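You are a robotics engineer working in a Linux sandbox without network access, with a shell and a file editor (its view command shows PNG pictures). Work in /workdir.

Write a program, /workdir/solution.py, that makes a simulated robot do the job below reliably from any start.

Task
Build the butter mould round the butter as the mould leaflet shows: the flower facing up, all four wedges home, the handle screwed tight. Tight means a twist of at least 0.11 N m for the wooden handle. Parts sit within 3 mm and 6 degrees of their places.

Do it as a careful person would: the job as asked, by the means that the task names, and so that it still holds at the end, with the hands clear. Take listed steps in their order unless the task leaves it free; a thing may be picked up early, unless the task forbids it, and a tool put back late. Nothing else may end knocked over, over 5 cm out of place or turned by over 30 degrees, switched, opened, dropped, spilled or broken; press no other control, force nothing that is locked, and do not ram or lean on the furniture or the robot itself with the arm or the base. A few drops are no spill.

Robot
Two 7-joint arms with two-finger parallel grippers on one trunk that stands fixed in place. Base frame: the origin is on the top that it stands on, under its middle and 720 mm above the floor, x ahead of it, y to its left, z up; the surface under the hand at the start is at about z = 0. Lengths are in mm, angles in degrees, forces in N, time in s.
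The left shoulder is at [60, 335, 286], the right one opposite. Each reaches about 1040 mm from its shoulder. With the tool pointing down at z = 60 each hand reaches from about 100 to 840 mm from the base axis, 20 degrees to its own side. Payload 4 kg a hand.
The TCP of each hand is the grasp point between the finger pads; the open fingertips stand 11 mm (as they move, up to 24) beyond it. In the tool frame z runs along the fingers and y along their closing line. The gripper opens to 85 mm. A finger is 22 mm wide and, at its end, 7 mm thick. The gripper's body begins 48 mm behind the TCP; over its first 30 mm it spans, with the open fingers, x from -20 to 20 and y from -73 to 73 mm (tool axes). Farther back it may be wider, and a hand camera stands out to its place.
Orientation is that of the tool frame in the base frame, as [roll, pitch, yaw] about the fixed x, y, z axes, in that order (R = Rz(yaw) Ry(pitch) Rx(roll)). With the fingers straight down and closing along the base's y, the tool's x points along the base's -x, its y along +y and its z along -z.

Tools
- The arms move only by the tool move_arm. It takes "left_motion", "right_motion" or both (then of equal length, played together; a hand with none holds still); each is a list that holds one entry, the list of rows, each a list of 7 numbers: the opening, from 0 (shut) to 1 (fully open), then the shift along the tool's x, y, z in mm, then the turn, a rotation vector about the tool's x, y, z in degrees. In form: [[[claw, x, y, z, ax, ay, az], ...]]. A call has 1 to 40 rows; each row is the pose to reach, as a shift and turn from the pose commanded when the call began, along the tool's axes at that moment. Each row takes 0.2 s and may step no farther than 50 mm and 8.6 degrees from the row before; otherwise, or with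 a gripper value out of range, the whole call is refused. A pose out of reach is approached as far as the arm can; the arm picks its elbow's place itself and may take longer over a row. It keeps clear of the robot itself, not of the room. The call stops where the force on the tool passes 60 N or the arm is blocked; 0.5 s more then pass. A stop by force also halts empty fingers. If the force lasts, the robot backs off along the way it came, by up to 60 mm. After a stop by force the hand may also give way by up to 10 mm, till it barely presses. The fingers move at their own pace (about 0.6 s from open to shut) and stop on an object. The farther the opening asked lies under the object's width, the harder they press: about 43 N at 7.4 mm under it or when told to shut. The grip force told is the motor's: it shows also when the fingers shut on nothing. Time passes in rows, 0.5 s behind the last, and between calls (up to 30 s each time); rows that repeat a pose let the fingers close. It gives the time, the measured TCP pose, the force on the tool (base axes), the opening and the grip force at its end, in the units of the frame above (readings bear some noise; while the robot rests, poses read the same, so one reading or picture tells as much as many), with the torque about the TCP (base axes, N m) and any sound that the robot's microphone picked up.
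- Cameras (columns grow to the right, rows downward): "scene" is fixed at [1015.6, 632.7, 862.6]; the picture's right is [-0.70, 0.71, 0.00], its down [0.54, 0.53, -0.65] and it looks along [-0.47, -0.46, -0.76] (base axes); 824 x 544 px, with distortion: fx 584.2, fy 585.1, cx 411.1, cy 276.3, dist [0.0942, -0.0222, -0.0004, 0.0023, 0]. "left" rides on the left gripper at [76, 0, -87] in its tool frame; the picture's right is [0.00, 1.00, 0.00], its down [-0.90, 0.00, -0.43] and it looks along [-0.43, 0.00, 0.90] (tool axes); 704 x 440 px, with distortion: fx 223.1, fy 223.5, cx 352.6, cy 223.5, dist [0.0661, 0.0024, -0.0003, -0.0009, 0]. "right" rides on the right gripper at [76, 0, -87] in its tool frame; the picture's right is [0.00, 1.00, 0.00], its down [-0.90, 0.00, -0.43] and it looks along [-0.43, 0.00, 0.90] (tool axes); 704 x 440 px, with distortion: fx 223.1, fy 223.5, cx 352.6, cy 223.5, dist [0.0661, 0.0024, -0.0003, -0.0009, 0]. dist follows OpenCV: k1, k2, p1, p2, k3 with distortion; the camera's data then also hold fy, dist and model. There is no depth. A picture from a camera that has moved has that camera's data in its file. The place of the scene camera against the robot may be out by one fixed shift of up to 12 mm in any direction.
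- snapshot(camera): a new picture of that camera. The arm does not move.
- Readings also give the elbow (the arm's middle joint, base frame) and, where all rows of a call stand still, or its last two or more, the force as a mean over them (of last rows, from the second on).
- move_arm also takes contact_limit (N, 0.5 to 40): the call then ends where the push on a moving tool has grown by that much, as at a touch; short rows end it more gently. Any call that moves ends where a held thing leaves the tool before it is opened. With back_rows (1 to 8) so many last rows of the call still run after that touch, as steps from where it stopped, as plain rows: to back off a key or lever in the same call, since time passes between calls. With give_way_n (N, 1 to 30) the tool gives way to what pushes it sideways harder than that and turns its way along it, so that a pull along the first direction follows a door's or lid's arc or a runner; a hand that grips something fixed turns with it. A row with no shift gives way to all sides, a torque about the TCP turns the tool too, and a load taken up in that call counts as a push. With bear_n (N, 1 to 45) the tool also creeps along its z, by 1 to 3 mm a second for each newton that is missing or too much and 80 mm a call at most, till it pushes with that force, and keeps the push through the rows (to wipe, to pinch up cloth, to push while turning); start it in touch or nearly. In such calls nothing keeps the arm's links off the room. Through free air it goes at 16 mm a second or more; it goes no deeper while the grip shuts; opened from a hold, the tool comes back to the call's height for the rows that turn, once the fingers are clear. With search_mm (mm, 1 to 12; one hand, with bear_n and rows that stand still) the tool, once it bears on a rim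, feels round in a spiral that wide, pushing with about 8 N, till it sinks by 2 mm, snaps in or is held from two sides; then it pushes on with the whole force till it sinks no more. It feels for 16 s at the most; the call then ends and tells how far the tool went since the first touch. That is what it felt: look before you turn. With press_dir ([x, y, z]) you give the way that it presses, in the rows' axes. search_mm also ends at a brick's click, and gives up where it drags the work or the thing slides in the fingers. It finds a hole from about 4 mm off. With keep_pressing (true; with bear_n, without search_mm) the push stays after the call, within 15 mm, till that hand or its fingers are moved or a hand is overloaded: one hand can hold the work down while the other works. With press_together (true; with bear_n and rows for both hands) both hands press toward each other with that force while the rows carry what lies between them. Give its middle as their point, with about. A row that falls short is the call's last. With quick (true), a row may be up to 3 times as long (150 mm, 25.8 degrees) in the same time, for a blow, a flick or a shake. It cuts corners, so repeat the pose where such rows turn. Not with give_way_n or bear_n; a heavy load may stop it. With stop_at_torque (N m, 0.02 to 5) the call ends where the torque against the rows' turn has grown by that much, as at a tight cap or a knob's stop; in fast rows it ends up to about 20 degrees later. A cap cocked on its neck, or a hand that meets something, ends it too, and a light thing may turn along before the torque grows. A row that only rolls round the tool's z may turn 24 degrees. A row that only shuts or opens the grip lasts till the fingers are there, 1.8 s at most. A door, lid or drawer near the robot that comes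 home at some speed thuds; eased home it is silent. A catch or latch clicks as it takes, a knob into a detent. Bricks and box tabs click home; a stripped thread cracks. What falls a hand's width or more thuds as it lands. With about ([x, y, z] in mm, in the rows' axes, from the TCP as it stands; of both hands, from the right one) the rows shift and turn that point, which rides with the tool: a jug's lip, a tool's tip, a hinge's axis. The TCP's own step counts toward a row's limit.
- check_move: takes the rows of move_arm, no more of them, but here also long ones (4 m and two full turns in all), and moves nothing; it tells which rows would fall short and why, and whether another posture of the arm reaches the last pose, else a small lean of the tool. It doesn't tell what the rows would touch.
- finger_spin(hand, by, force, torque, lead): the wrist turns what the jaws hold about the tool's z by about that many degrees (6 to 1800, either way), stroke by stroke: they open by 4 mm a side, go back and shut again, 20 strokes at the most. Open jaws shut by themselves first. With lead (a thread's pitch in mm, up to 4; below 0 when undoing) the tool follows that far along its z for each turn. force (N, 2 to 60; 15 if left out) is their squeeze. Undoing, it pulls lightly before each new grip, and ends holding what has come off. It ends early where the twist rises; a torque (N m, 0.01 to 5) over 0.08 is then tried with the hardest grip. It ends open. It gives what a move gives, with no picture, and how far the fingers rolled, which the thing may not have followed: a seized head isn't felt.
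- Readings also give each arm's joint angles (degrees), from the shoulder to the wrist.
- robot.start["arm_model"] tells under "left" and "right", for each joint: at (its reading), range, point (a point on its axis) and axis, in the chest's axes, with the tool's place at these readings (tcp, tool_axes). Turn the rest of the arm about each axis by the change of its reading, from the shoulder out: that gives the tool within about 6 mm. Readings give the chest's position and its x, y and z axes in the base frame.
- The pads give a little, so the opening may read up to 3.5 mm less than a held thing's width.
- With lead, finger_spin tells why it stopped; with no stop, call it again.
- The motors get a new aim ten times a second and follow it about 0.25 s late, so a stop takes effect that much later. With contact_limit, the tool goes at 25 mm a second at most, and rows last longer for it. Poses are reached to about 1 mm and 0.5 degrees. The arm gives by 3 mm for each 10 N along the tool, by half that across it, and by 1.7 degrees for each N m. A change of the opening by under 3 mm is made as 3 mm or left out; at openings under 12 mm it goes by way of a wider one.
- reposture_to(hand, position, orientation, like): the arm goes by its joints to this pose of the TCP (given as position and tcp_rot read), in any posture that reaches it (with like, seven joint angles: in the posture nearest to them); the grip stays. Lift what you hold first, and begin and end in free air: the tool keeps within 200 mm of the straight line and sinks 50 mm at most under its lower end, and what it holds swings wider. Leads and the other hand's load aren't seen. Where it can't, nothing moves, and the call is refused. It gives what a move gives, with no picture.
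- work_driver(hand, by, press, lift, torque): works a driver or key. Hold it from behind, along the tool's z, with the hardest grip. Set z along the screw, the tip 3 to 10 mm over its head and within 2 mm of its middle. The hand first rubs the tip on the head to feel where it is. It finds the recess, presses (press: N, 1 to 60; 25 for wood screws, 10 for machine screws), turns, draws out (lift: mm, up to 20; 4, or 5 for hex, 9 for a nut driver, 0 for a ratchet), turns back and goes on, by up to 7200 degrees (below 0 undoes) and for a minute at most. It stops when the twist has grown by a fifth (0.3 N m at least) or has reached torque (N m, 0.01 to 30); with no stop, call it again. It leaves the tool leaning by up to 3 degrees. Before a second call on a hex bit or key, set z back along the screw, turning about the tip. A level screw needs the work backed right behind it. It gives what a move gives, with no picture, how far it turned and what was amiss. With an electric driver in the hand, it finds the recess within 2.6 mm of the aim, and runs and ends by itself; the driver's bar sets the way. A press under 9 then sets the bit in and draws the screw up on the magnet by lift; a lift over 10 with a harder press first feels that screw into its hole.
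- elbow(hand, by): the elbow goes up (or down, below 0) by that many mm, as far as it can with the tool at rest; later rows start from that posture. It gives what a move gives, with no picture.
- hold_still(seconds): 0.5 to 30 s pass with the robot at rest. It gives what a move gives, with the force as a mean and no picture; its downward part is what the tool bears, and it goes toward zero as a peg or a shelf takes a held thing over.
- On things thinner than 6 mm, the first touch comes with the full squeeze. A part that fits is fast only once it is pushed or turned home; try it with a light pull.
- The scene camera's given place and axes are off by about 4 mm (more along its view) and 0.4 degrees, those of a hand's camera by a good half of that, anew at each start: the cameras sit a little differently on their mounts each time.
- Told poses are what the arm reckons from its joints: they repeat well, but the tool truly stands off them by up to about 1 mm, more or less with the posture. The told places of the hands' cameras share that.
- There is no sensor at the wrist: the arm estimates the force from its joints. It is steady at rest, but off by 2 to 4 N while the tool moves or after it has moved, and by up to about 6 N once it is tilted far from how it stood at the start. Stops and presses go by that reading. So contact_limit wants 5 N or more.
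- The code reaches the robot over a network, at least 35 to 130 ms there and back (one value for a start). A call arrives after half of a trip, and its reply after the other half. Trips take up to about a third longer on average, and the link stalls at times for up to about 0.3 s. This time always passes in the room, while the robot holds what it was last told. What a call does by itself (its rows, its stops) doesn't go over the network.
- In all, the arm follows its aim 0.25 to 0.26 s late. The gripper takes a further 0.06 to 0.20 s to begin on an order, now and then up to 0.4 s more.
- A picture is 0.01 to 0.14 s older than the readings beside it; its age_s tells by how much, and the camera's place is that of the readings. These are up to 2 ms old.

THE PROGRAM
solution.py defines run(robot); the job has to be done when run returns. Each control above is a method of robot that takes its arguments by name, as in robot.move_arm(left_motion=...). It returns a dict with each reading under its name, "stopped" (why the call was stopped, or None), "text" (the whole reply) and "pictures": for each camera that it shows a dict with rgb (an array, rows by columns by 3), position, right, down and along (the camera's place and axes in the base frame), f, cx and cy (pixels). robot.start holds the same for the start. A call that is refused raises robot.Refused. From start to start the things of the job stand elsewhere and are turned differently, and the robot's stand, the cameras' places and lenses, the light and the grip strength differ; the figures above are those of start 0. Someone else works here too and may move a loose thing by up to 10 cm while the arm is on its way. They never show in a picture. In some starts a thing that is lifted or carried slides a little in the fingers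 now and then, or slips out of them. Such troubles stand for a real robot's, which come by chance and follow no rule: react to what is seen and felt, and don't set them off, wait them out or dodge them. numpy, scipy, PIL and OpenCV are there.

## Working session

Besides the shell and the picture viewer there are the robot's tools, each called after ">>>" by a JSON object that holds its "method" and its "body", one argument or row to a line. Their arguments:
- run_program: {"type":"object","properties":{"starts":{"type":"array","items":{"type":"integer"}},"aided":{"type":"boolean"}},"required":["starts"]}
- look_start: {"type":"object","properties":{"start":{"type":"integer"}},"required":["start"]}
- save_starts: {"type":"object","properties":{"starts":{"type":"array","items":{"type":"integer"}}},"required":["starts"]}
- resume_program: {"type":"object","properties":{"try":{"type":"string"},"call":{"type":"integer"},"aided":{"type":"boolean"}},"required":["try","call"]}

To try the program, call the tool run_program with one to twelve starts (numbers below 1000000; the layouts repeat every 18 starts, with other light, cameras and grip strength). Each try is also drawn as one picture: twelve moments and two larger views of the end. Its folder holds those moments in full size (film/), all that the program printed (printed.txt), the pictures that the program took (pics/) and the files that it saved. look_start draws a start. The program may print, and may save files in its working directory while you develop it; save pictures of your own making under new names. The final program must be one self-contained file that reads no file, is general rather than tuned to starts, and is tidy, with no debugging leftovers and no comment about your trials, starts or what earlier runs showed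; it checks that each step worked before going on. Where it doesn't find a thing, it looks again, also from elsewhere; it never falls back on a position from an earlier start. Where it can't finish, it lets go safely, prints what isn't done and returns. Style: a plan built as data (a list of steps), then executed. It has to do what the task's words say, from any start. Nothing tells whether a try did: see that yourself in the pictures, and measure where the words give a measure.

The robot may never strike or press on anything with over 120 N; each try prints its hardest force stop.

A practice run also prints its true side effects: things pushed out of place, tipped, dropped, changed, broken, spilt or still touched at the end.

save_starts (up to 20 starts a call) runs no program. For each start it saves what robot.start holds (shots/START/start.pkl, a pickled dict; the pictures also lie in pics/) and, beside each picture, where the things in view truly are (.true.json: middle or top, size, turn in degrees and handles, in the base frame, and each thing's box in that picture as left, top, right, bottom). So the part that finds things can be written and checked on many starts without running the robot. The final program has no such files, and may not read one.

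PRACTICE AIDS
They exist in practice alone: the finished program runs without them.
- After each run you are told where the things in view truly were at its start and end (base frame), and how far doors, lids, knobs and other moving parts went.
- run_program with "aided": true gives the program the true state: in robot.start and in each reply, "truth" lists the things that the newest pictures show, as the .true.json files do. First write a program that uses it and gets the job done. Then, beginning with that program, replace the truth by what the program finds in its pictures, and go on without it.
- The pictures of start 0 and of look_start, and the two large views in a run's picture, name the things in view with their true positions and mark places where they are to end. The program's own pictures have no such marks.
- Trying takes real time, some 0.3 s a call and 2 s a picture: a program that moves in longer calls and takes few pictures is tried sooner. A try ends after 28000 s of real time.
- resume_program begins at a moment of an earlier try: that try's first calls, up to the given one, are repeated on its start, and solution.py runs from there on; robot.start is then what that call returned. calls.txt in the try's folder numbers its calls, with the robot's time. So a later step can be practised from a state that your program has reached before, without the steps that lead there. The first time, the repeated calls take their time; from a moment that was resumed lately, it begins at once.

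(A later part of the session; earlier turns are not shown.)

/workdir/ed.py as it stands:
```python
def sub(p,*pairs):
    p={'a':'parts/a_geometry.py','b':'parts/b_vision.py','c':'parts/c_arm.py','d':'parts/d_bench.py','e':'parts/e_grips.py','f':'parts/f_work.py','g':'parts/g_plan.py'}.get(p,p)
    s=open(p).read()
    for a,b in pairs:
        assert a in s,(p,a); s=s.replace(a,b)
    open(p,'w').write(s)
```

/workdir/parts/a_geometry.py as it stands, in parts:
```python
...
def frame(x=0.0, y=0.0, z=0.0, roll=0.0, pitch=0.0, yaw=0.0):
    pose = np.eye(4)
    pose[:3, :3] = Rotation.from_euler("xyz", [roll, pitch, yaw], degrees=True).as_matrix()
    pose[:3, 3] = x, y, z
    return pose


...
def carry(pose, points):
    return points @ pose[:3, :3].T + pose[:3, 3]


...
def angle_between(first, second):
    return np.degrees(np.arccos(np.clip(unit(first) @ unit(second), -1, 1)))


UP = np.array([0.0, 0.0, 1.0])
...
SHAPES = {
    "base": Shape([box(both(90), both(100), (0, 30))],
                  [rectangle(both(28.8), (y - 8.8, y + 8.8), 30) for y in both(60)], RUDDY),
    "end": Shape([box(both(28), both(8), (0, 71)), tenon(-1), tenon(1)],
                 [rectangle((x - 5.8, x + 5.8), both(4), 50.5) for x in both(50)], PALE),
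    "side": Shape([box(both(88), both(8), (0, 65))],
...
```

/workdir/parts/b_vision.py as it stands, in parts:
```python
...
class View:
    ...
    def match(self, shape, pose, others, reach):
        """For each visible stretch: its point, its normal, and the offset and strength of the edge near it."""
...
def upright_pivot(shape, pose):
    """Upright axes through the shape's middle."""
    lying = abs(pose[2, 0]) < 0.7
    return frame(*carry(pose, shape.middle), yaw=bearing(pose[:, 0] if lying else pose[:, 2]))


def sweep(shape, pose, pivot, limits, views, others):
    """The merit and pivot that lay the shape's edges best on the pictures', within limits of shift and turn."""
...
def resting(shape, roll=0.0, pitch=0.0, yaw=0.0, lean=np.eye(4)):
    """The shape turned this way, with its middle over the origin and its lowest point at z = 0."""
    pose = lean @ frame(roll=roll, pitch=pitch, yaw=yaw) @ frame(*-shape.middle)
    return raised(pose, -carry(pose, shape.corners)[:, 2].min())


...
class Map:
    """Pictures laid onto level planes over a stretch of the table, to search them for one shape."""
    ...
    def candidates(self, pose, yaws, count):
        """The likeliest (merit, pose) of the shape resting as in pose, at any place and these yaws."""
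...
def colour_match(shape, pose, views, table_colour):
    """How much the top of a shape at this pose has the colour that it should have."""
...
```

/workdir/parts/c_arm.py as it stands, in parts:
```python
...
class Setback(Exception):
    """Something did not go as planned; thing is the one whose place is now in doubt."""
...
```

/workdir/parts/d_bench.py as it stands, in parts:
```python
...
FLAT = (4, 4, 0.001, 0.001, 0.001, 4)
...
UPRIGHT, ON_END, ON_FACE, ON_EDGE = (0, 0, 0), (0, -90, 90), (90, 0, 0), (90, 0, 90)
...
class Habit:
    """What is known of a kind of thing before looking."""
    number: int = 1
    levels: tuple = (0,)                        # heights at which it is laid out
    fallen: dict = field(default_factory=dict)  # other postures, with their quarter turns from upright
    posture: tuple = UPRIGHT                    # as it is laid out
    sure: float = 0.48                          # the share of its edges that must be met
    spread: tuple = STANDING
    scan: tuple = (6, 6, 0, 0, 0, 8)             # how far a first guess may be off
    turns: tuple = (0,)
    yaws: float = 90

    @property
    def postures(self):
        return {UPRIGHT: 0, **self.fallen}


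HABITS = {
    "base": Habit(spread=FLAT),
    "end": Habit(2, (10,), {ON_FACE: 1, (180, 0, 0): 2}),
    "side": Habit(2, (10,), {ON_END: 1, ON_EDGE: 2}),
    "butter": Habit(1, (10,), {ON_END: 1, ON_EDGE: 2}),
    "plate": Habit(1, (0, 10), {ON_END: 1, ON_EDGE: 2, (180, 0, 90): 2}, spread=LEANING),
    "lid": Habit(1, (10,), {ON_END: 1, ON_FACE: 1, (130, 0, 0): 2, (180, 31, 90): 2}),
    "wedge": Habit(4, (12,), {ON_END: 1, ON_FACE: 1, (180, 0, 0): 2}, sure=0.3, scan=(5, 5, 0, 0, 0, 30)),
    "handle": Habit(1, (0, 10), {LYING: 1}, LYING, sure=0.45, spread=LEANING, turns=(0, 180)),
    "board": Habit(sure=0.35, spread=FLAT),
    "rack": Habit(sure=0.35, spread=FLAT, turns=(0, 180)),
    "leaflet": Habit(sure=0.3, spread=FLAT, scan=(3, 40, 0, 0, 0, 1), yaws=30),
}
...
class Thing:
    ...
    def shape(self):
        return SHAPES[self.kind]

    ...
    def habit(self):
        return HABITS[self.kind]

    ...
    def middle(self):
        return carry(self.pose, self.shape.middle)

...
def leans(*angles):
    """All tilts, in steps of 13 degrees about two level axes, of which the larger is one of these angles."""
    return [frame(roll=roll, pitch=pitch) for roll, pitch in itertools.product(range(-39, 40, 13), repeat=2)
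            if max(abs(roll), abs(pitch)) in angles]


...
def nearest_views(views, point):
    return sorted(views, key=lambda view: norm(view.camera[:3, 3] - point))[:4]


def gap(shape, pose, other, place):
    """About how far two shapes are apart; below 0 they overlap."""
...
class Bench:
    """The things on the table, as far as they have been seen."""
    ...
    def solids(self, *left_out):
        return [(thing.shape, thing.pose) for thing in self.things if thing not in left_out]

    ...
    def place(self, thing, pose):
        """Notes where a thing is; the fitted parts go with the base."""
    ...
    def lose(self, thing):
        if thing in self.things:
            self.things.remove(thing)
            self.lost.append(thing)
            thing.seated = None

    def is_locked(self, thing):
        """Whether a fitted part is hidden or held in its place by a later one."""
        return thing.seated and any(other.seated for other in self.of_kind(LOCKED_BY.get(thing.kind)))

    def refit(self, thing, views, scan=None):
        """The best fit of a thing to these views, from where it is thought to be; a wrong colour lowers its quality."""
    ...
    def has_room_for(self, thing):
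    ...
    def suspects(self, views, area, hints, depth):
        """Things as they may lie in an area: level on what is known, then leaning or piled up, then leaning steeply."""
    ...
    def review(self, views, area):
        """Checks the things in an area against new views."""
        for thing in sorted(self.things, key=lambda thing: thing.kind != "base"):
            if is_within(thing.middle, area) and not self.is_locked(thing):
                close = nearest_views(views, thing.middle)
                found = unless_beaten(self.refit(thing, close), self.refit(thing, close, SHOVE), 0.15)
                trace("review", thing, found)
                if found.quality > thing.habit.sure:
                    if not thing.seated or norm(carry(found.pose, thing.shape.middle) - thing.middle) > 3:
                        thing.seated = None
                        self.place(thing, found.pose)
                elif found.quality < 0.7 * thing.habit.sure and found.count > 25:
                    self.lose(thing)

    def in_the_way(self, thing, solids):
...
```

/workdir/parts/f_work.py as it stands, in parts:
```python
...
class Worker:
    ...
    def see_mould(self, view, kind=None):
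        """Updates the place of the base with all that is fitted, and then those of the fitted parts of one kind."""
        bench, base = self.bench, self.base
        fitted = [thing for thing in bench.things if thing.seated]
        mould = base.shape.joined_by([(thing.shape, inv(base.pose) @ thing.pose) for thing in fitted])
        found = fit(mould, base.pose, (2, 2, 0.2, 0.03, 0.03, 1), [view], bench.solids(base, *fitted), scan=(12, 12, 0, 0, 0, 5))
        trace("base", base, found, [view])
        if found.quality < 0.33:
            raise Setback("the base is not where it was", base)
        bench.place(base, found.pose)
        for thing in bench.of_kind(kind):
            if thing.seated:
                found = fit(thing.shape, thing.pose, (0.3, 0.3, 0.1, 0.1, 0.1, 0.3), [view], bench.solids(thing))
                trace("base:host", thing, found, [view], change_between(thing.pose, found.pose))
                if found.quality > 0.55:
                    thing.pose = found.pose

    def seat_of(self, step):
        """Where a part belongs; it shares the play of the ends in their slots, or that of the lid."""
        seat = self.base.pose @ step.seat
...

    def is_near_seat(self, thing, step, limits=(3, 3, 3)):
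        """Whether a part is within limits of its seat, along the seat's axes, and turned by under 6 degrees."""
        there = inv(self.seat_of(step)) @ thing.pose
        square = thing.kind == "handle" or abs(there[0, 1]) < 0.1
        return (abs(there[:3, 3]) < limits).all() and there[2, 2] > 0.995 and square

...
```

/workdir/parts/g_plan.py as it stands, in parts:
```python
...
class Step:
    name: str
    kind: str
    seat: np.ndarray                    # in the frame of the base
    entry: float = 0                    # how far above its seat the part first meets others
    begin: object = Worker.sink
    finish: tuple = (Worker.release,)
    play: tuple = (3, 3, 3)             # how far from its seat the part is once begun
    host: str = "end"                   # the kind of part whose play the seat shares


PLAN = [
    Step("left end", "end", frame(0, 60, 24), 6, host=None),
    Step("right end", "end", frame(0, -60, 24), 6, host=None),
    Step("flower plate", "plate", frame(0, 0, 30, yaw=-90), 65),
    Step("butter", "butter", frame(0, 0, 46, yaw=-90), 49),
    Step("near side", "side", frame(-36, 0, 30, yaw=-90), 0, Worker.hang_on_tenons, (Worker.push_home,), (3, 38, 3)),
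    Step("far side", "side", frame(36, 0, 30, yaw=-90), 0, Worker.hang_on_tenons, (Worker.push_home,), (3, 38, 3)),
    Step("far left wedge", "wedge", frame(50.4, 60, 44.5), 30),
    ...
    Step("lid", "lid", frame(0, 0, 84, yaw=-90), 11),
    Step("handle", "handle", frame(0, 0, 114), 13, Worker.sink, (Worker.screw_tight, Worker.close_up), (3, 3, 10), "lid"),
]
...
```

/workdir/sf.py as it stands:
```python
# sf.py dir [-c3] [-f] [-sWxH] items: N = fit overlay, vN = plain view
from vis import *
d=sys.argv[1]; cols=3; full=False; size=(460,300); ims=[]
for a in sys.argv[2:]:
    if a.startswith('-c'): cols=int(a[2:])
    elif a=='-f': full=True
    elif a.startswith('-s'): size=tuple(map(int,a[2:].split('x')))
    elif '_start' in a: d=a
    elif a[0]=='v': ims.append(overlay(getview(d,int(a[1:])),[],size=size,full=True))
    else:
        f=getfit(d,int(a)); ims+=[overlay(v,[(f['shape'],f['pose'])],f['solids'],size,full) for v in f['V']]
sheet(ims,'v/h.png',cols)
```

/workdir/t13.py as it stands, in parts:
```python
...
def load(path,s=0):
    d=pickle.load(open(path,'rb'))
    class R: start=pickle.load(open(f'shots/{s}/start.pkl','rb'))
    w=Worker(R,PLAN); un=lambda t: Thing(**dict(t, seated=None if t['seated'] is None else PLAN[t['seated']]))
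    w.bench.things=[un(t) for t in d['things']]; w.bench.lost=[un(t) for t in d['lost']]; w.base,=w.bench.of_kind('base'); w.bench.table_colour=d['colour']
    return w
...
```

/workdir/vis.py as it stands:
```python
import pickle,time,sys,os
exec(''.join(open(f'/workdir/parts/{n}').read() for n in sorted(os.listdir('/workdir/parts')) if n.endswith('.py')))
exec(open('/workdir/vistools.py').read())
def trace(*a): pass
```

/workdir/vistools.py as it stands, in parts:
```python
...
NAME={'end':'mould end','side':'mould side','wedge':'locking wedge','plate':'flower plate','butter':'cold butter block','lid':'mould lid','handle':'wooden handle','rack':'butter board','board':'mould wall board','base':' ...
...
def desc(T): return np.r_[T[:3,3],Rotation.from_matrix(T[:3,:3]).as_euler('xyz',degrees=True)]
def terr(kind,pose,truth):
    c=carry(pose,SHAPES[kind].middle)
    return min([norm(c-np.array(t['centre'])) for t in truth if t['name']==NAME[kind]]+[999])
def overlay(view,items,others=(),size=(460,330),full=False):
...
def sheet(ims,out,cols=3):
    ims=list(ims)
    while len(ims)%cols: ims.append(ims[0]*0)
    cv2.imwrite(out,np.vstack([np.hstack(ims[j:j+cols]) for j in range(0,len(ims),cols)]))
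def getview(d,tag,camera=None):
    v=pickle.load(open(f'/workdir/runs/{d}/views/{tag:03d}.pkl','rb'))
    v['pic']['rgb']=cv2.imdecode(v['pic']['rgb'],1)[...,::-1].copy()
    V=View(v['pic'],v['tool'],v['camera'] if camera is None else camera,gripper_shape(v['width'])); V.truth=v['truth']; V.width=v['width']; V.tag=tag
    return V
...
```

>>> {"method": "run_program", "body": {
  "starts": [20,21,22,23],
  "aided": true
}}

```text
start 20: the program ran to its end; ended at 1432 s after 736 calls; force stops 0; side effects: none; picture: runs/039_start20/film.png
truly, at the start (base frame, mm): mould end middle [484.0, -45.0, 46.0], turned 173.0 degrees; mould side middle [603.0, -60.0, 43.0], turned 83.0 degrees; mould end middle [424.0, -38.0, 46.0], turned 173.0 degrees; mould side middle [543.0, -53.0, 43.0], turned 83.0 degrees; locking wedge middle [624.0, 405.0, 47.0], turned 92.0 degrees; locking wedge middle [622.0, 451.0, 47.0], turned 92.0 degrees; locking wedge middle [620.0, 497.0, 47.0], turned 92.0 degrees; locking wedge middle [618.0, 543.0, 47.0], turned 92.0 degrees; flower plate middle [468.0, 369.0, 18.0], turned 156.0 degrees; cold butter block middle [524.0, 470.0, 29.0], turned -178.0 degrees; mould lid middle [521.0, 555.0, 32.0], turned -178.0 degrees; wooden handle middle [702.0, 346.0, 17.0], turned 3.0 degrees; butter board middle [516.0, 470.0, 21.0], turned 92.0 degrees; mould wall board middle [519.0, -49.0, 5.0], turned 83.0 degrees; mould leaflet middle [263.0, 224.0, 133.0], turned 88.0 degrees; mould base middle [500.0, 200.0, 15.0], turned 90.0 degrees
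truly, at the end (base frame, mm): mould end middle [501.0, 260.0, 60.0], turned -91.0 degrees; mould side middle [537.0, 199.0, 63.0], turned 89.0 degrees; mould end middle [500.0, 140.0, 60.0], turned -91.0 degrees; mould side middle [464.0, 201.0, 63.0], turned 90.0 degrees; locking wedge middle [552.0, 259.0, 80.0], turned 89.0 degrees; locking wedge middle [550.0, 139.0, 80.0], turned 89.0 degrees; locking wedge middle [450.0, 260.0, 80.0], turned 89.0 degrees; locking wedge middle [449.0, 141.0, 80.0], turned 89.0 degrees; cold butter block middle [500.0, 202.0, 65.0], turned 90.0 degrees; mould lid middle [500.0, 200.0, 105.0], turned 89.0 degrees; wooden handle middle [500.0, 200.0, 140.0], turned -77.0 degrees; butter board middle [516.0, 470.0, 21.0], turned 92.0 degrees; mould leaflet middle [263.0, 224.0, 133.0], turned 88.0 degrees; mould base middle [500.0, 200.0, 15.0], turned 90.0 degrees
drops [0, 1, 2, 4, 9]
Setback: the end has slipped.
Setback: the end has slipped.
Setback: the plate has slipped.
Setback: the plate is not where it was.
Setback: the plate has slipped.
Setback: the butter has slipped.
Setback: the side has slipped.
Setback: the wedge has slipped.
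The mould is built.
cpu 220 calls 736

start 21: the program ran to its end; ended at 2016 s after 900 calls; force stops 0; side effects: none; picture: runs/039_start21/film.png
truly, at the start (base frame, mm): mould end middle [480.0, -72.0, 46.0], turned 178.0 degrees; mould side middle [600.0, -77.0, 43.0], turned 88.0 degrees; mould end middle [420.0, -70.0, 46.0], turned 178.0 degrees; mould side middle [540.0, -74.0, 43.0], turned 88.0 degrees; locking wedge middle [611.0, 395.0, 47.0], turned 91.0 degrees; locking wedge middle [610.0, 441.0, 47.0], turned 91.0 degrees; locking wedge middle [609.0, 487.0, 47.0], turned 91.0 degrees; locking wedge middle [608.0, 533.0, 47.0], turned 91.0 degrees; flower plate middle [443.0, 364.0, 18.0], turned -170.0 degrees; cold butter block middle [513.0, 461.0, 29.0], turned -179.0 degrees; mould lid middle [511.0, 546.0, 32.0], turned -179.0 degrees; wooden handle middle [647.0, 256.0, 17.0], turned 36.0 degrees; butter board middle [505.0, 461.0, 21.0], turned 91.0 degrees; mould leaflet middle [255.0, 209.0, 133.0], turned 92.0 degrees; mould wall board middle [515.0, -73.0, 5.0], turned 88.0 degrees; mould base middle [500.0, 200.0, 15.0], turned 90.0 degrees
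truly, at the end (base frame, mm): mould end middle [501.0, 260.0, 60.0], turned -90.0 degrees; mould side middle [536.0, 199.0, 63.0], turned 89.0 degrees; mould end middle [529.0, 25.0, 18.0], turned 107.0 degrees; mould side middle [464.0, 200.0, 63.0], turned -90.0 degrees; locking wedge middle [552.0, 260.0, 80.0], turned 89.0 degrees; locking wedge middle [550.0, 139.0, 65.0], turned -87.0 degrees; locking wedge middle [609.0, 487.0, 47.0], turned 91.0 degrees; locking wedge middle [608.0, 533.0, 47.0], turned 91.0 degrees; flower plate middle [500.0, 199.0, 38.0], turned 90.0 degrees; cold butter block middle [500.0, 199.0, 65.0], turned 90.0 degrees; mould lid middle [510.0, 546.0, 32.0], turned -179.0 degrees; wooden handle middle [647.0, 256.0, 17.0], turned 36.0 degrees; mould leaflet middle [254.0, 209.0, 133.0], turned 92.0 degrees; mould base middle [500.0, 200.0, 15.0], turned 90.0 degrees; butter board middle [505.0, 461.0, 21.0], turned 91.0 degrees
drops [1, 4, 7, 10, 11]
Setback: the end has slipped.
Setback: the side has slipped.
Setback: the wedge has slipped.
Setback: the far right wedge does not sit in its place.
Setback: the far right wedge does not sit in its place.
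Setback: the far right wedge does not sit in its place.
Setback: the fingers did not get to the wedge.
Setback: the far right wedge does not sit in its place.
Setback: the far right wedge does not sit in its place.
Setback: the far right wedge does not sit in its place.
Setback: the far right wedge does not sit in its place.
Setback: the wedge is not where it was.
Setback: the wedge is not where it was.
cpu 1130 calls 900

start 22: the program ran to its end; ended at 1265 s after 641 calls; force stops 0; side effects: none; picture: runs/039_start22/film.png
truly, at the start (base frame, mm): mould end middle [490.0, -57.0, 46.0], turned -178.0 degrees; mould side middle [610.0, -53.0, 43.0], turned 92.0 degrees; mould end middle [430.0, -58.0, 46.0], turned -178.0 degrees; mould side middle [550.0, -55.0, 43.0], turned 92.0 degrees; locking wedge middle [618.0, 389.0, 47.0], turned 90.0 degrees; locking wedge middle [618.0, 435.0, 47.0], turned 90.0 degrees; locking wedge middle [618.0, 481.0, 47.0], turned 90.0 degrees; locking wedge middle [618.0, 527.0, 47.0], turned 90.0 degrees; flower plate middle [415.0, 536.0, 18.0], turned 89.0 degrees; cold butter block middle [521.0, 458.0, 29.0], turned 180.0 degrees; mould lid middle [521.0, 543.0, 32.0], turned 180.0 degrees; wooden handle middle [522.0, 607.0, 17.0], turned -79.0 degrees; butter board middle [513.0, 458.0, 21.0], turned 90.0 degrees; mould leaflet middle [263.0, 223.0, 133.0], turned 96.0 degrees; mould base middle [500.0, 200.0, 15.0], turned 90.0 degrees; mould wall board middle [525.0, -56.0, 5.0], turned 92.0 degrees
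truly, at the end (base frame, mm): mould end middle [502.0, 260.0, 60.0], turned -91.0 degrees; mould side middle [465.0, 201.0, 63.0], turned 89.0 degrees; mould end middle [501.0, 140.0, 60.0], turned -91.0 degrees; mould side middle [537.0, 199.0, 63.0], turned 89.0 degrees; locking wedge middle [553.0, 259.0, 80.0], turned 89.0 degrees; locking wedge middle [551.0, 140.0, 80.0], turned 89.0 degrees; locking wedge middle [452.0, 261.0, 80.0], turned 89.0 degrees; locking wedge middle [450.0, 141.0, 80.0], turned 89.0 degrees; mould lid middle [501.0, 200.0, 105.0], turned 89.0 degrees; wooden handle middle [501.0, 200.0, 140.0], turned -88.0 degrees; butter board middle [513.0, 458.0, 21.0], turned 90.0 degrees; mould leaflet middle [263.0, 223.0, 133.0], turned 96.0 degrees; mould base middle [501.0, 200.0, 15.0], turned 90.0 degrees
drops [0, 3, 4, 7, 8]
Setback: the end has slipped.
Setback: the butter has slipped.
Setback: the near side does not go onto the tenons.
Setback: the side is not where it was.
Setback: the wedge has slipped.
Setback: the wedge has slipped.
The mould is built.
cpu 242 calls 641

start 23: the program ran to its end; ended at 1637 s after 664 calls; force stops 0; side effects: none; picture: runs/039_start23/film.png
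truly, at the start (base frame, mm): mould end middle [474.0, -78.0, 46.0], turned -172.0 degrees; mould side middle [593.0, -61.0, 43.0], turned 98.0 degrees; mould end middle [415.0, -86.0, 46.0], turned -172.0 degrees; mould side middle [534.0, -69.0, 43.0], turned 98.0 degrees; locking wedge middle [622.0, 396.0, 47.0], turned 88.0 degrees; locking wedge middle [623.0, 442.0, 47.0], turned 88.0 degrees; locking wedge middle [625.0, 488.0, 47.0], turned 88.0 degrees; locking wedge middle [626.0, 534.0, 47.0], turned 88.0 degrees; flower plate middle [647.0, 300.0, 14.0], turned -104.0 degrees; cold butter block middle [527.0, 468.0, 29.0], turned 178.0 degrees; mould lid middle [530.0, 553.0, 32.0], turned 178.0 degrees; wooden handle middle [668.0, 434.0, 17.0], turned 40.0 degrees; butter board middle [519.0, 469.0, 21.0], turned 88.0 degrees; mould leaflet middle [254.0, 232.0, 133.0], turned 90.0 degrees; mould wall board middle [509.0, -73.0, 5.0], turned 98.0 degrees; mould base middle [500.0, 200.0, 15.0], turned 90.0 degrees
truly, at the end (base frame, mm): mould end middle [500.0, 255.0, 60.0], turned -90.0 degrees; mould side middle [537.0, 195.0, 63.0], turned -89.0 degrees; mould end middle [501.0, 135.0, 60.0], turned -90.0 degrees; mould side middle [465.0, 195.0, 63.0], turned 90.0 degrees; locking wedge middle [629.0, 312.0, 5.0], turned 44.0 degrees; locking wedge middle [623.0, 442.0, 47.0], turned 88.0 degrees; locking wedge middle [625.0, 488.0, 47.0], turned 88.0 degrees; locking wedge middle [626.0, 534.0, 47.0], turned 88.0 degrees; cold butter block middle [501.0, 195.0, 65.0], turned -89.0 degrees; mould lid middle [530.0, 553.0, 32.0], turned 178.0 degrees; wooden handle middle [668.0, 434.0, 17.0], turned 40.0 degrees; mould base middle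 [500.0, 196.0, 15.0], turned 90.0 degrees; butter board middle [519.0, 469.0, 21.0], turned 88.0 degrees; mould leaflet middle [254.0, 232.0, 133.0], turned 90.0 degrees; mould wall board middle [509.0, -73.0, 5.0], turned 98.0 degrees
drops [1, 3, 5, 6, 8]
Setback: the end has slipped.
Setback: the end has not been found.
Setback: the butter has slipped.
Setback: the butter has not been found.
Setback: the butter has not been found.
Setback: the butter has not been found.
Setback: the butter has not been found.
Setback: the butter has not been found.
Setback: the butter has not been found.
Setback: the butter has not been found.
Setback: the butter has not been found.
Setback: the side has slipped.
Setback: the wedge has slipped.
cpu 2388 calls 664
```

```bash
cd /workdir; python3 ev.py 039_start21 039_start23 | grep '!\|####' | cut -c1-1000;  python3 ev.py 039_start20 039_start22 | grep 'not\|####' | cut -c1-600; grep -c "leant" runs/039*/log.txt
```

```text
##### 039_start21
[1 right end @47] g !end has slipped@58 <end 433 -35 10 0 0 -75 e1.3 q.76> @76 g 
[4 near side @149] g !side has slipped@160 LOST  ['side'] <side 411 153 40 120 0 -90 e0.6 q.73> @179 DRAG LOST  ['side'] <side 358 66 7 59 0 94 e1.0 q.78> g g g 
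[7 far right wedge @324] g !wedge has slipped@335 <wedge 556 174 37 90 0 -6 e0.8 q.59> @353 g g g g g !far right wedge does not sit in its place@431 <wedge 551 140 34 0 0 -1 e3.6 q.57> @450 g g !far right wedge does not sit in its place@485 LOST  ['wedge'] <wedge 550 139 29 0 0 2 e1.4 q.56> @503 g g !far right wedge does not sit in its place@538 <wedge 551 139 30 0 0 1 e1.1 q.59> @556 g !fingers did not get to wedge@563 LOST  ['wedge'] <wedge 552 139 30 0 0 0 e1.0 q.58> @581 g g !far right wedge does not sit in its place@618 <wedge 549 140 33 0 0 -1 e3.3 q.56> @636 g g !far right wedge does not sit in its place@671 <wedge 551 139 34 0 0 -1 e3.6 q.56> @689 g g !far right wedge does not sit in its place@726 <wedge 552 139 30 0 0 0 e0.7 q.61> @744 g g !far right wedge does not sit in its place@779 ?wedge e1.8 q.50 ?wedge e1.7 q.52 LOST  ['wedge'] ?wedge e11.6 q.53 ?wedge e8.0 q.45 ?wedge e58.4 q.38 LOST  ['wedge'] @825 <wedge 578 302 12 0 0 89 e59.8 q.31> g !wedge is not where it was@846 
##### 039_start23
[1 right end @47] g !end has slipped@58 LOST  ['end'] LOST  ['end'] @70 LOST  ['end'] ?end e273.5 q.46 LOST  ['end'] !end has not been found@110 LOST  ['end'] <end 464 39 8 -13 -14 -42 e1.0 q.74> @128 g 
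[3 butter @165] g !butter has slipped@188 LOST  ['butter'] LOST  ['butter'] @201 LOST  ['butter'] ?butter e12.0 q.39 LOST  ['butter'] !butter has not been found@248 LOST  ['butter'] LOST  ['butter'] @260 LOST  ['butter'] ?butter e17.9 q.46 LOST  ['butter'] !butter has not been found@306 LOST  ['butter'] LOST  ['butter'] @318 !butter has not been found@319 LOST  ['butter'] LOST  ['butter'] @333 !butter has not been found@334 LOST  ['butter'] LOST  ['butter'] @347 !butter has not been found@348 LOST  ['butter'] LOST  ['butter'] @361 !butter has not been found@362 LOST  ['butter'] LOST  ['butter'] @375 !butter has not been found@376 LOST  ['butter'] LOST  ['butter'] @389 !butter has not been found@390 LOST  ['butter'] <butter 488 298 35 0 44 90 e1.1 q.76> 
[5 far side @536] g !side has slipped@547 <side 612 64 19 99 1 95 e0.3 q.77> @566 g g g g 
[6 far left wedge @653] g !wedge has slipped@664 
##### 039_start20
[2 flower plate @125] g !plate has slipped@136 <plate 475 340 37 -169 8 145 e0.7 q.85> @154 g g !plate is not where it was@180 <plate 486 382 61 -177 -90 94 e0.9 q.64> @201 g g !plate has slipped@234 <plate 382 669 0 0 0 -41 e1.1 q.86> @253 g 
##### 039_start22
[4 near side @190] g !near side does not go onto tenons@231 
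[4 near side @270] g !side is not where it was@275 <side 534 -109 10 0 0 -43 e0.7 q.81> @293 g 
runs/039_start20/log.txt:0
runs/039_start21/log.txt:0
runs/039_start22/log.txt:0
runs/039_start23/log.txt:0
```

```bash
cd /workdir; sed -n '/SETBACK the side has slipped/,/step 5/p' runs/039_start21/log.txt | grep "review: end\|drag\|grip:\|base:host\|contact\|confirm" | sed -e 's/ j7=.*j=\[[^]]*\]//; s/stopped in row.*/STOP/; s/  */ /g' | cut -c1-190 | head -40
```

```text
 review: end[500.07 259.33 24.18 -0.06 0.01 -0.1 ] terr=1.2 q=0.74 l=70 n=443 [500.13 259.3 24.01 -0.07 -0.01 -0. ] 
 review: end[499.57 139.31 24.45 -0.15 -0. -0.06] terr=3.9 q=0.43 l=34 n=455 [500.14 139.15 22.66 -0.19 -0.14 0.41] 
 drag: side[410.64 152.89 40.06 120.5 0.21 -89.74] terr=0.6 [378.9 154.99 59.21 180. 15. -30. ] [ -0. -200. 0.] 
#181 t=399.0 move 18 {'contact_limit': 6} p=[378.9 154.9 59.7] r=[-180.0 15.0 -29.9] F=[0.6 -0.6 0.9] w=0.0 g=17.0 STOP
#183 t=409.4 move 40 {'contact_limit': 14} p=[378.4 1.0 56.6] r=[-180.0 15.0 -29.9] F=[2.6 -0.9 -2.4] w=0.0 g=17.7 
#184 t=412.6 move 13 {'contact_limit': 14} p=[379.2 -44.2 56.8] r=[-180.0 15.0 -29.9] F=[1.0 0.5 0.2] w=0.0 g=16.8 
 grip: side[357.53 65.62 6.61 58.78 -0.2 94.12] terr=1.0 1.40 [ 381.66 -16.73 39.09 -143.08 30.36 -65.2 ] 85.00 [453.82 450.83 98. -16.39 90. 0. ] [ 479.75 477.86 181.75 -180. -54. -73.61] 
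#208 t=492.7 move 9 {'contact_limit': 8} p=[381.9 -16.3 39.4] r=[-143.4 30.3 -65.8] F=[-1.0 0.4 -1.0] w=85.1 g=0.1 
#217 t=514.8 move 18 {'contact_limit': 6} p=[480.2 477.3 183.6] r=[-179.7 -48.6 -73.7] F=[0.7 -0.1 -0.8] w=64.7 g=21.2 STOP
 grip: side[453.82 450.83 98. -16.39 90. 0. ] terr=0.0 1.40 [518.51 469.86 44.78 180. 34. 16.39] 36 [380. 670. 0. 0. 0. 136.31] [341.52 706.76 67.43 180. -56. 136.31] 
#230 t=541.5 move 39 {'contact_limit': 8} p=[519.0 470.0 44.6] r=[-179.6 33.8 16.5] F=[2.2 -1.4 -0.1] w=35.6 g=0.1 
#240 t=562.3 move 18 {'contact_limit': 6} p=[340.9 707.6 67.8] r=[-179.7 -56.3 136.1] F=[0.9 -1.6 3.9] w=16.0 g=21.1 
 grip: side[380. 670. 0. 0. 0. 136.31] terr=2.3 1.40 [380. 670. 59.47 180. 0. 136.31] 42 [463.82 199.34 30.18 -0.01 -0.04 -90.02] [463.83 199.39 89.64 179.99 -0.04 -90.02] 
#250 t=576.1 move 12 {'contact_limit': 8} p=[379.3 670.8 59.7] r=[-179.9 -0.1 136.1] F=[-0.1 -0.6 0.0] w=42.3 g=0.0 
 base:host: end[500.12 259.41 24.42 -0.05 -0.03 0.1 ] terr=1.1 q=0.68 l=68 n=49 [500.36 259.44 24.46 -0.05 -0.05 0.12] [ 0.24 0.03 0.04 0. -0.02 0.03] fit#49
 base:host: end[500.02 139.38 24.67 -0.14 -0.04 0.14] terr=3.5 q=0.39 l=39 n=140 [499.8 139.49 24.67 -0.19 -0.06 0.9 ] [-0.21 0.1 -0.01 -0.05 -0.03 0.76] fit#50
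#256 t=591.5 move 5 {'contact_limit': 8} p=[421.2 199.1 100.3] r=[179.9 0.6 -90.0] F=[0.1 -1.2 -3.2] w=16.0 g=21.0 
 base:host: end[500.39 259.47 24.08 -0.04 -0.08 0.1 ] terr=0.9 q=0.70 l=70 n=40 [500.43 259.44 24.09 -0.03 -0.1 0.07] [ 0.03 -0.03 0.01 0.01 -0.02 -0.03] fit#53
 base:host: end[499.99 139.41 24.28 -0.14 -0.06 0.11] terr=3.8 q=0.44 l=44 n=138 [500.02 139.53 24.31 -0.25 -0.11 1.04] [ 0.03 0.12 0.02 -0.11 -0.05 0.93] fit#54
#258 t=594.0 move 8 {'contact_limit': 5} p=[421.2 199.0 95.2] r=[179.9 0.4 -90.0] F=[0.6 -1.4 -1.8] w=16.0 g=21.1 STOP
#262 t=600.2 move 17 {'contact_limit': 9} p=[444.4 200.4 95.6] r=[179.9 0.4 -90.0] F=[0.6 -0.2 -2.3] w=16.0 g=21.2 
 base:host: end[500.41 259.06 23.9 -0.02 -0.1 0.07] terr=1.3 q=0.75 l=75 n=74 [500.24 259.06 23.89 -0.01 -0.1 -0.01] [-0.17 0.01 -0. 0.01 -0.01 -0.07] fit#56
 base:host: end[499.96 139.02 24.08 -0.13 -0.06 0.11] terr=17.7 q=0.26 l=26 n=104 [499.91 138.79 24.08 -0.17 -0.07 0.19] [-0.05 -0.24 0. -0.04 -0.01 0.09] fit#57
#268 t=609.2 move 10 {'contact_limit': 8} p=[444.6 199.2 111.2] r=[-179.9 0.0 -90.1] F=[-0.1 0.2 -0.9] w=29.7 g=0.2 
#270 t=613.2 move 11 {'contact_limit': 6} p=[464.7 198.8 111.6] r=[-179.9 0.0 -89.6] F=[1.4 -0.2 0.0] w=16.0 g=20.5 
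 confirm: side[464.09 198.96 29.79 0.05 -0.02 -89.86] terr=1.3 q=0.76 l=76 n=90 [464.23 199.28 28.91 0.04 0.02 -89.72] [ 0. -0.16 -0.91 -0.01 0.04 0.15] fit#59
```

View /workdir/runs/039_start21/film.png

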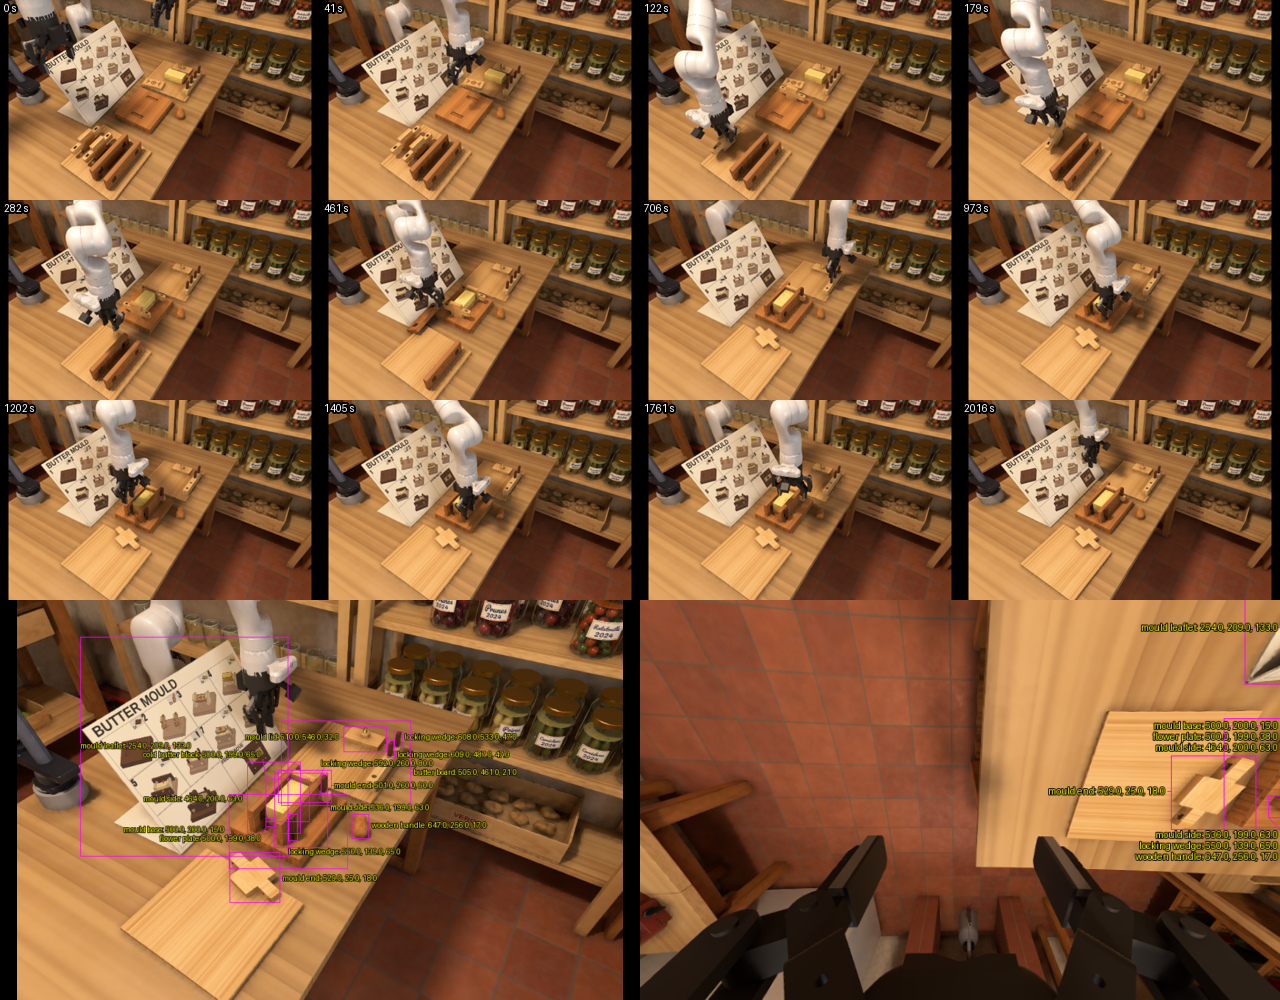

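```bash
cd /workdir; python3 - <<'E'
import re,glob,numpy as np,collections
D=collections.defaultdict(list)
for f in sorted(glob.glob('runs/03[0-9]*/log.txt')):
    for l in open(f):
        m=re.match(r'  (base:host|review|base|confirm): (\w+)\[.*?\] terr=(\S+) q=(\S+) l=\S+ n=(\d+)',l)
        if m and float(m[3])<2.5 and int(m[5])>25: D[m[1],m[2]].append((float(m[4]),int(m[5])))
for k,v in sorted(D.items()):
    v=sorted(v); q=np.array(v)[:,0]; print(k,len(v),np.percentile(q,[2,10,50]).round(2),v[:5])
E
python3 sf.py 039_start21 -c3 -s400x280 50 54 57
```

```text
('base', 'base') 389 [0.55 0.59 0.72] [(0.36, 408), (0.53, 320), (0.53, 336), (0.53, 563), (0.53, 615)]
('base:host', 'end') 306 [0.59 0.68 0.76] [(0.15, 43), (0.43, 29), (0.46, 30), (0.49, 30), (0.52, 29)]
('base:host', 'lid') 15 [0.67 0.7  0.75] [(0.67, 79), (0.68, 112), (0.73, 106), (0.73, 111), (0.74, 79)]
('confirm', 'butter') 10 [0.64 0.68 0.74] [(0.63, 80), (0.69, 80), (0.71, 81), (0.72, 79), (0.73, 81)]
('confirm', 'end') 23 [0.71 0.73 0.78] [(0.71, 137), (0.72, 137), (0.73, 139), (0.75, 134), (0.75, 135)]
('confirm', 'handle') 7 [0.61 0.62 0.64] [(0.61, 48), (0.62, 48), (0.63, 52), (0.64, 53), (0.68, 51)]
('confirm', 'lid') 7 [0.76 0.78 0.8 ] [(0.76, 123), (0.79, 105), (0.8, 105), (0.8, 105), (0.8, 107)]
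('confirm', 'plate') 9 [0.87 0.87 0.89] [(0.87, 186), (0.87, 190), (0.89, 184), (0.89, 186), (0.89, 187)]
('confirm', 'side') 18 [0.59 0.61 0.76] [(0.59, 68), (0.6, 73), (0.62, 72), (0.67, 77), (0.69, 82)]
('confirm', 'wedge') 31 [0.45 0.52 0.58] [(0.42, 58), (0.47, 56), (0.5, 54), (0.52, 42), (0.52, 105)]
('review', 'base') 70 [0.53 0.56 0.68] [(0.49, 622), (0.53, 680), (0.53, 739), (0.54, 722), (0.56, 473)]
('review', 'board') 15 [0.44 0.48 0.57] [(0.43, 279), (0.46, 231), (0.5, 391), (0.53, 320), (0.54, 219)]
('review', 'butter') 8 [0.6  0.68 0.78] [(0.58, 198), (0.72, 176), (0.75, 306), (0.76, 311), (0.8, 307)]
('review', 'end') 42 [0.66 0.72 0.83] [(0.64, 607), (0.67, 696), (0.7, 497), (0.71, 536), (0.72, 537)]
('review', 'handle') 26 [0.56 0.58 0.68] [(0.55, 208), (0.56, 277), (0.57, 253), (0.59, 261), (0.6, 256)]
('review', 'lid') 17 [0.6  0.63 0.7 ] [(0.59, 525), (0.62, 392), (0.63, 549), (0.63, 607), (0.64, 496)]
('review', 'plate') 15 [0.67 0.73 0.78] [(0.65, 360), (0.72, 614), (0.75, 605), (0.75, 880), (0.76, 604)]
('review', 'rack') 22 [0.56 0.59 0.63] [(0.55, 540), (0.57, 432), (0.59, 708), (0.6, 631), (0.61, 771)]
('review', 'side') 34 [0.64 0.65 0.74] [(0.63, 333), (0.64, 494), (0.64, 686), (0.65, 722), (0.66, 483)]
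('review', 'wedge') 199 [0.4  0.57 0.69] [(0.29, 142), (0.36, 134), (0.37, 96), (0.38, 187), (0.4, 184)]
```

View /workdir/v/h.png

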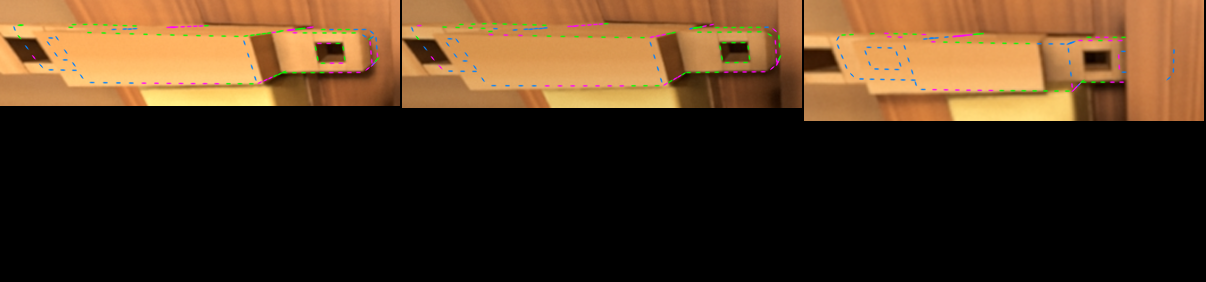

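```bash
cd /workdir; cat > /tmp/e6.py <<'E'
from ed import sub
sub('d',("""    sure: float = 0.48                          # the share of its edges that must be met
""","""    sure: float = 0.48                          # the share of its edges that must be met to find it
    gone: float = 0.5                           # and the share under which it is not where it was
"""),('"base": Habit(spread=FLAT)','"base": Habit(gone=0.34, spread=FLAT)'),("sure=0.3, scan=(5","sure=0.3, gone=0.24, scan=(5"),
("sure=0.45, spread","sure=0.45, gone=0.4, spread"),('"board": Habit(sure=0.35,','"board": Habit(sure=0.35, gone=0.25,'),
('"rack": Habit(sure=0.35,','"rack": Habit(sure=0.35, gone=0.25,'),('"leaflet": Habit(sure=0.3,','"leaflet": Habit(sure=0.3, gone=0.2,'),
("""                if found.quality > thing.habit.sure:
                    if not thing.seated or norm(carry(found.pose, thing.shape.middle) - thing.middle) > 3:
                        thing.seated = None
                        self.place(thing, found.pose)
                elif found.quality < 0.7 * thing.habit.sure and found.count > 25:
                    self.lose(thing)
""","""                has_moved = not thing.seated or norm(carry(found.pose, thing.shape.middle) - thing.middle) > 3
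                if found.quality < thing.habit.gone and found.count > 25:
                    self.lose(thing)
                elif found.quality > thing.habit.sure and has_moved:
                    thing.seated = None
                    self.place(thing, found.pose)
"""))
sub('f',("""                if found.quality > 0.55:
                    thing.pose = found.pose
""","""                if found.quality > 0.55:
                    thing.pose = found.pose
                elif found.quality < 0.47 and found.count > 55 and not bench.is_locked(thing):
                    raise Setback(f"the {thing.seated.name} has left its place", thing)
"""),("""    def is_near_seat(self, thing, step, limits=(3, 3, 3)):
        \"\"\"Whether a part is within limits of its seat, along the seat's axes, and turned by under 6 degrees.\"\"\"
""","""    def is_near_seat(self, thing, step, limits=(3, 3, 3, 6)):
        \"\"\"Whether a part is square to its seat, and within limits of it along the seat's axes and in tilt.\"\"\"
"""),("(abs(there[:3, 3]) < limits).all() and there[2, 2] > 0.995 and square","square and (np.r_[abs(there[:3, 3]), angle_between(there[:3, 2], UP)] < limits).all()"))
sub('g',("play: tuple = (3, 3, 3)             # how far from its seat the part is once begun","play: tuple = (3, 3, 3, 6)          # how far from its seat, and how tilted, the part is once begun"),
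("(3, 38, 3)),\n    Step(\"far side","(3, 38, 3, 6)),\n    Step(\"far side"),("(3, 38, 3)),","(3, 38, 3, 6)),"),("(3, 3, 10)","(3, 3, 10, 6)"),
("frame(0, 60, 24), 6, host","frame(0, 60, 24), 6, play=(3, 3, 2, 2.5), host"),("frame(0, -60, 24), 6, host","frame(0, -60, 24), 6, play=(3, 3, 2, 2.5), host"))
E
python3 /tmp/e6.py; ls runs/039_start23/hunts | tr '\n' ' '; cat > t25.py <<'E'
# t25.py run hunt [x y z r p y]: replay a search
from vis import *
def loadhunt(d,h):
    H=pickle.load(open(f'runs/{d}/hunts/{h}.pkl','rb')); V=[getview(d,t,c) for t,c in zip(H['views'],H['cameras'])]
    b=Bench(); un=lambda t: Thing(**dict(t, seated=None if t['seated'] is None else PLAN[t['seated']]))
    b.things=[un(t) for t in H['things']]; b.lost=[un(t) for t in H['lost']]; b.table_colour=H['colour']
    return H,V,b,sum((v.truth for v in V),[])
if __name__=='__main__':
    H,V,b,truth=loadhunt(*sys.argv[1:3]); th=b.lost[0]; print(np.round(H['area']).tolist(),th.kind,th.middle.round(),[t['centre'] for t in V[-1].truth if t['name']==NAME[th.kind]])
    if sys.argv[3:]:
        T=Thing(th.kind,frame(*map(float,sys.argv[3:9]))); r=b.refit(T,nearest_views(V,T.middle)); print('at truth',round(r.quality,2),r.count,round(colour_match(T.shape,r.pose,V,b.table_colour),2),b.has_room_for(Thing(T.kind,r.pose)))
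        sheet([overlay(v,[(T.shape,r.pose)],b.solids(),(300,240)) for v in nearest_views(V,T.middle)],'v/h.png',4)
    g=b.guesses
    def spy(chart,kind,rests,*a):
        t=time.time(); R=g(chart,kind,rests,*a); print(' stage',len(rests),round(time.time()-t),sorted([(round(f.quality,2),round(terr(kind,f.pose,truth))) for _,f in R])[::-1][:6]); return R
    b.guesses=spy
    for s in b.suspects(V,H['area'],{th.kind:[th.pose]},3): print('  suspect',round(terr(s.kind,s.pose,truth),1))
E
(python3 t25.py 039_start23 69_0 464 39 8 -13 -14 -42 >/tmp/a.txt 2>&1 &) ; sleep 8; python3 t25.py 039_start23 200_0 488 298 35 0 44 90; cat /tmp/a.txt
```

```text
103_1.pkl 121_0.pkl 121_1.pkl 200_0.pkl 200_1.pkl 218_1.pkl 234_1.pkl 259_0.pkl 259_1.pkl 277_1.pkl 299_1.pkl 317_0.pkl 317_1.pkl 332_0.pkl 332_1.pkl 346_0.pkl 346_1.pkl 360_0.pkl 360_1.pkl 374_0.pkl 374_1.pkl 388_0.pkl 388_1.pkl 402_0.pkl 402_1.pkl 559_1.pkl 69_0.pkl 69_1.pkl 87_1.pkl [[366.0, 646.0], [112.0, 392.0]] butter [506. 252. 136.] [[487.0, 311.0, 48.0], [487.0, 311.0, 48.0], [487.0, 311.0, 48.0], [487.0, 311.0, 48.0]]
at truth 0.8 228 0.38 False
 stage 30 14 [(np.float64(0.39), 185), (np.float64(0.34), 100), (np.float64(0.33), 24), (np.float64(0.33), 13), (np.float64(0.3), 13), (np.float64(0.3), 13)]
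 stage 775 94 [(np.float64(0.8), 1), (np.float64(0.8), 1), (np.float64(0.8), 1), (np.float64(0.8), 1), (np.float64(0.76), 1), (np.float64(0.44), 5)]
 stage 720 78 [(np.float64(0.8), 1), (np.float64(0.8), 1), (np.float64(0.8), 1), (np.float64(0.8), 1), (np.float64(0.8), 1), (np.float64(0.8), 1)]
[[333.0, 613.0], [-72.0, 208.0]] end [473.  68. 100.] [[500.0, 260.0, 60.0], [463.0, 50.0, 41.0], [500.0, 260.0, 60.0], [463.0, 50.0, 41.0], [500.0, 260.0, 60.0], [463.0, 50.0, 41.0], [500.0, 260.0, 60.0], [463.0, 50.0, 41.0]]
at truth 0.77 660 0.68 True
 stage 16 17 [(np.float64(0.39), 125), (np.float64(0.29), 161), (np.float64(0.29), 9), (np.float64(0.27), 152), (np.float64(0.27), 152), (np.float64(0.26), 13)]
 stage 428 65 [(np.float64(0.38), 146), (np.float64(0.27), 91), (np.float64(0.26), 117), (np.float64(0.24), 175), (np.float64(0.24), 127), (np.float64(0.24), 119)]
 stage 384 67 [(np.float64(0.42), 176), (np.float64(0.37), 110), (np.float64(0.35), 114), (np.float64(0.3), 117), (np.float64(0.29), 116), (np.float64(0.27), 114)]
```

```bash
cd /workdir; cat > t26.py <<'E'
from t25 import *
H,V,b,truth=loadhunt('039_start23','200_0')
r=b.refit(Thing('butter',frame(488,298,35,0,44,90)),V[:4]); print([(o.kind,round(gap(SHAPES['butter'],r.pose,o.shape,o.pose),1),round(terr(o.kind,o.pose,truth),1)) for o in b.things if gap(SHAPES['butter'],r.pose,o.shape,o.pose)<5])
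H,V,b,truth=loadhunt('039_start23','69_0'); shape=SHAPES['end']; habit=HABITS['end']
T=b.refit(Thing('end',frame(464,39,8,-13,-14,-42)),V[:4]).pose; c=carry(T,shape.middle); print(desc(T),carry(T,shape.corners)[:,2].min())
chart=Map(shape,V[:4],H['area'],b.table_colour); yaws=np.arange(-90,90,min(12,np.degrees(2*chart.cell/shape.radius)))
P=[]
for level in (0,10,30):
  for lean in leans(13,26):
    for posture in habit.postures:
      if level and posture!=UPRIGHT and 0: continue
      for m,p in chart.candidates(frame(z=level)@resting(shape,*posture,lean),yaws,5): P.append((m,norm(carry(p,shape.middle)-c),angle_between(p[:3,2],T[:3,2]),level,posture,p))
P.sort(key=lambda e:-e[0]); print(len(P),[round(P[i][0],2) for i in (0,20,100,200)])
for i,e in enumerate(P):
    if e[1]<12 and e[2]<20:
        pose=e[5]; ms=[]
        for limits in (habit.scan,(0, 0, 7, 7, 7, 0), (3, 3, 0, 0, 0, 3)):
            pv=upright_pivot(shape,pose); m,mv=sweep(shape,pose,pv,limits,V[:4],()); pose=mv@inv(pv)@pose; ms.append(round(m,2))
        print(i,round(e[0],2),round(e[1]),round(e[2]),e[3],ms,round(b.refit(Thing('end',pose),V[:4]).quality,2))
print([(carry(e[5],shape.middle).round().astype(int).tolist(),e[4][0]) for e in P[:200:14]])
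E
python3 t26.py
```

```text
[('base', np.float64(1.5), np.float64(0.7)), ('end', np.float64(-5.4), np.float64(4.9)), ('rack', np.float64(1.1), np.float64(1.0))]
[463.77  38.29   8.76 -13.61 -14.33 -41.87] 0.0040204689379361724
1080 [np.float32(0.28), np.float32(0.26), np.float32(0.25), np.float32(0.24)]
54 0.26 1 2 0 [np.float64(0.48), np.float64(0.49), np.float64(0.48)] 0.77
274 0.23 6 13 0 [np.float64(0.32), np.float64(0.34), np.float64(0.39)] 0.5
661 0.21 9 13 10 [np.float64(0.28), np.float64(0.33), np.float64(0.39)] 0.76
756 0.21 8 13 0 [np.float64(0.24), np.float64(0.25), np.float64(0.26)] 0.46
785 0.21 6 10 0 [np.float64(0.32), np.float64(0.33), np.float64(0.32)] 0.3
[([387, 4, 42], 180), ([397, 200, 33], 90), ([393, 168, 28], 90), ([405, -2, 72], 180), ([611, 52, 70], 90), ([395, 206, 38], 90), ([531, 114, 52], 180), ([393, 144, 23], 90), ([611, 6, 74], 0), ([401, 168, 40], 90), ([399, -46, 45], 180), ([389, 156, 23], 90), ([505, -62, 36], 180), ([589, 64, 55], 0), ([399, 180, 40], 90)]
```

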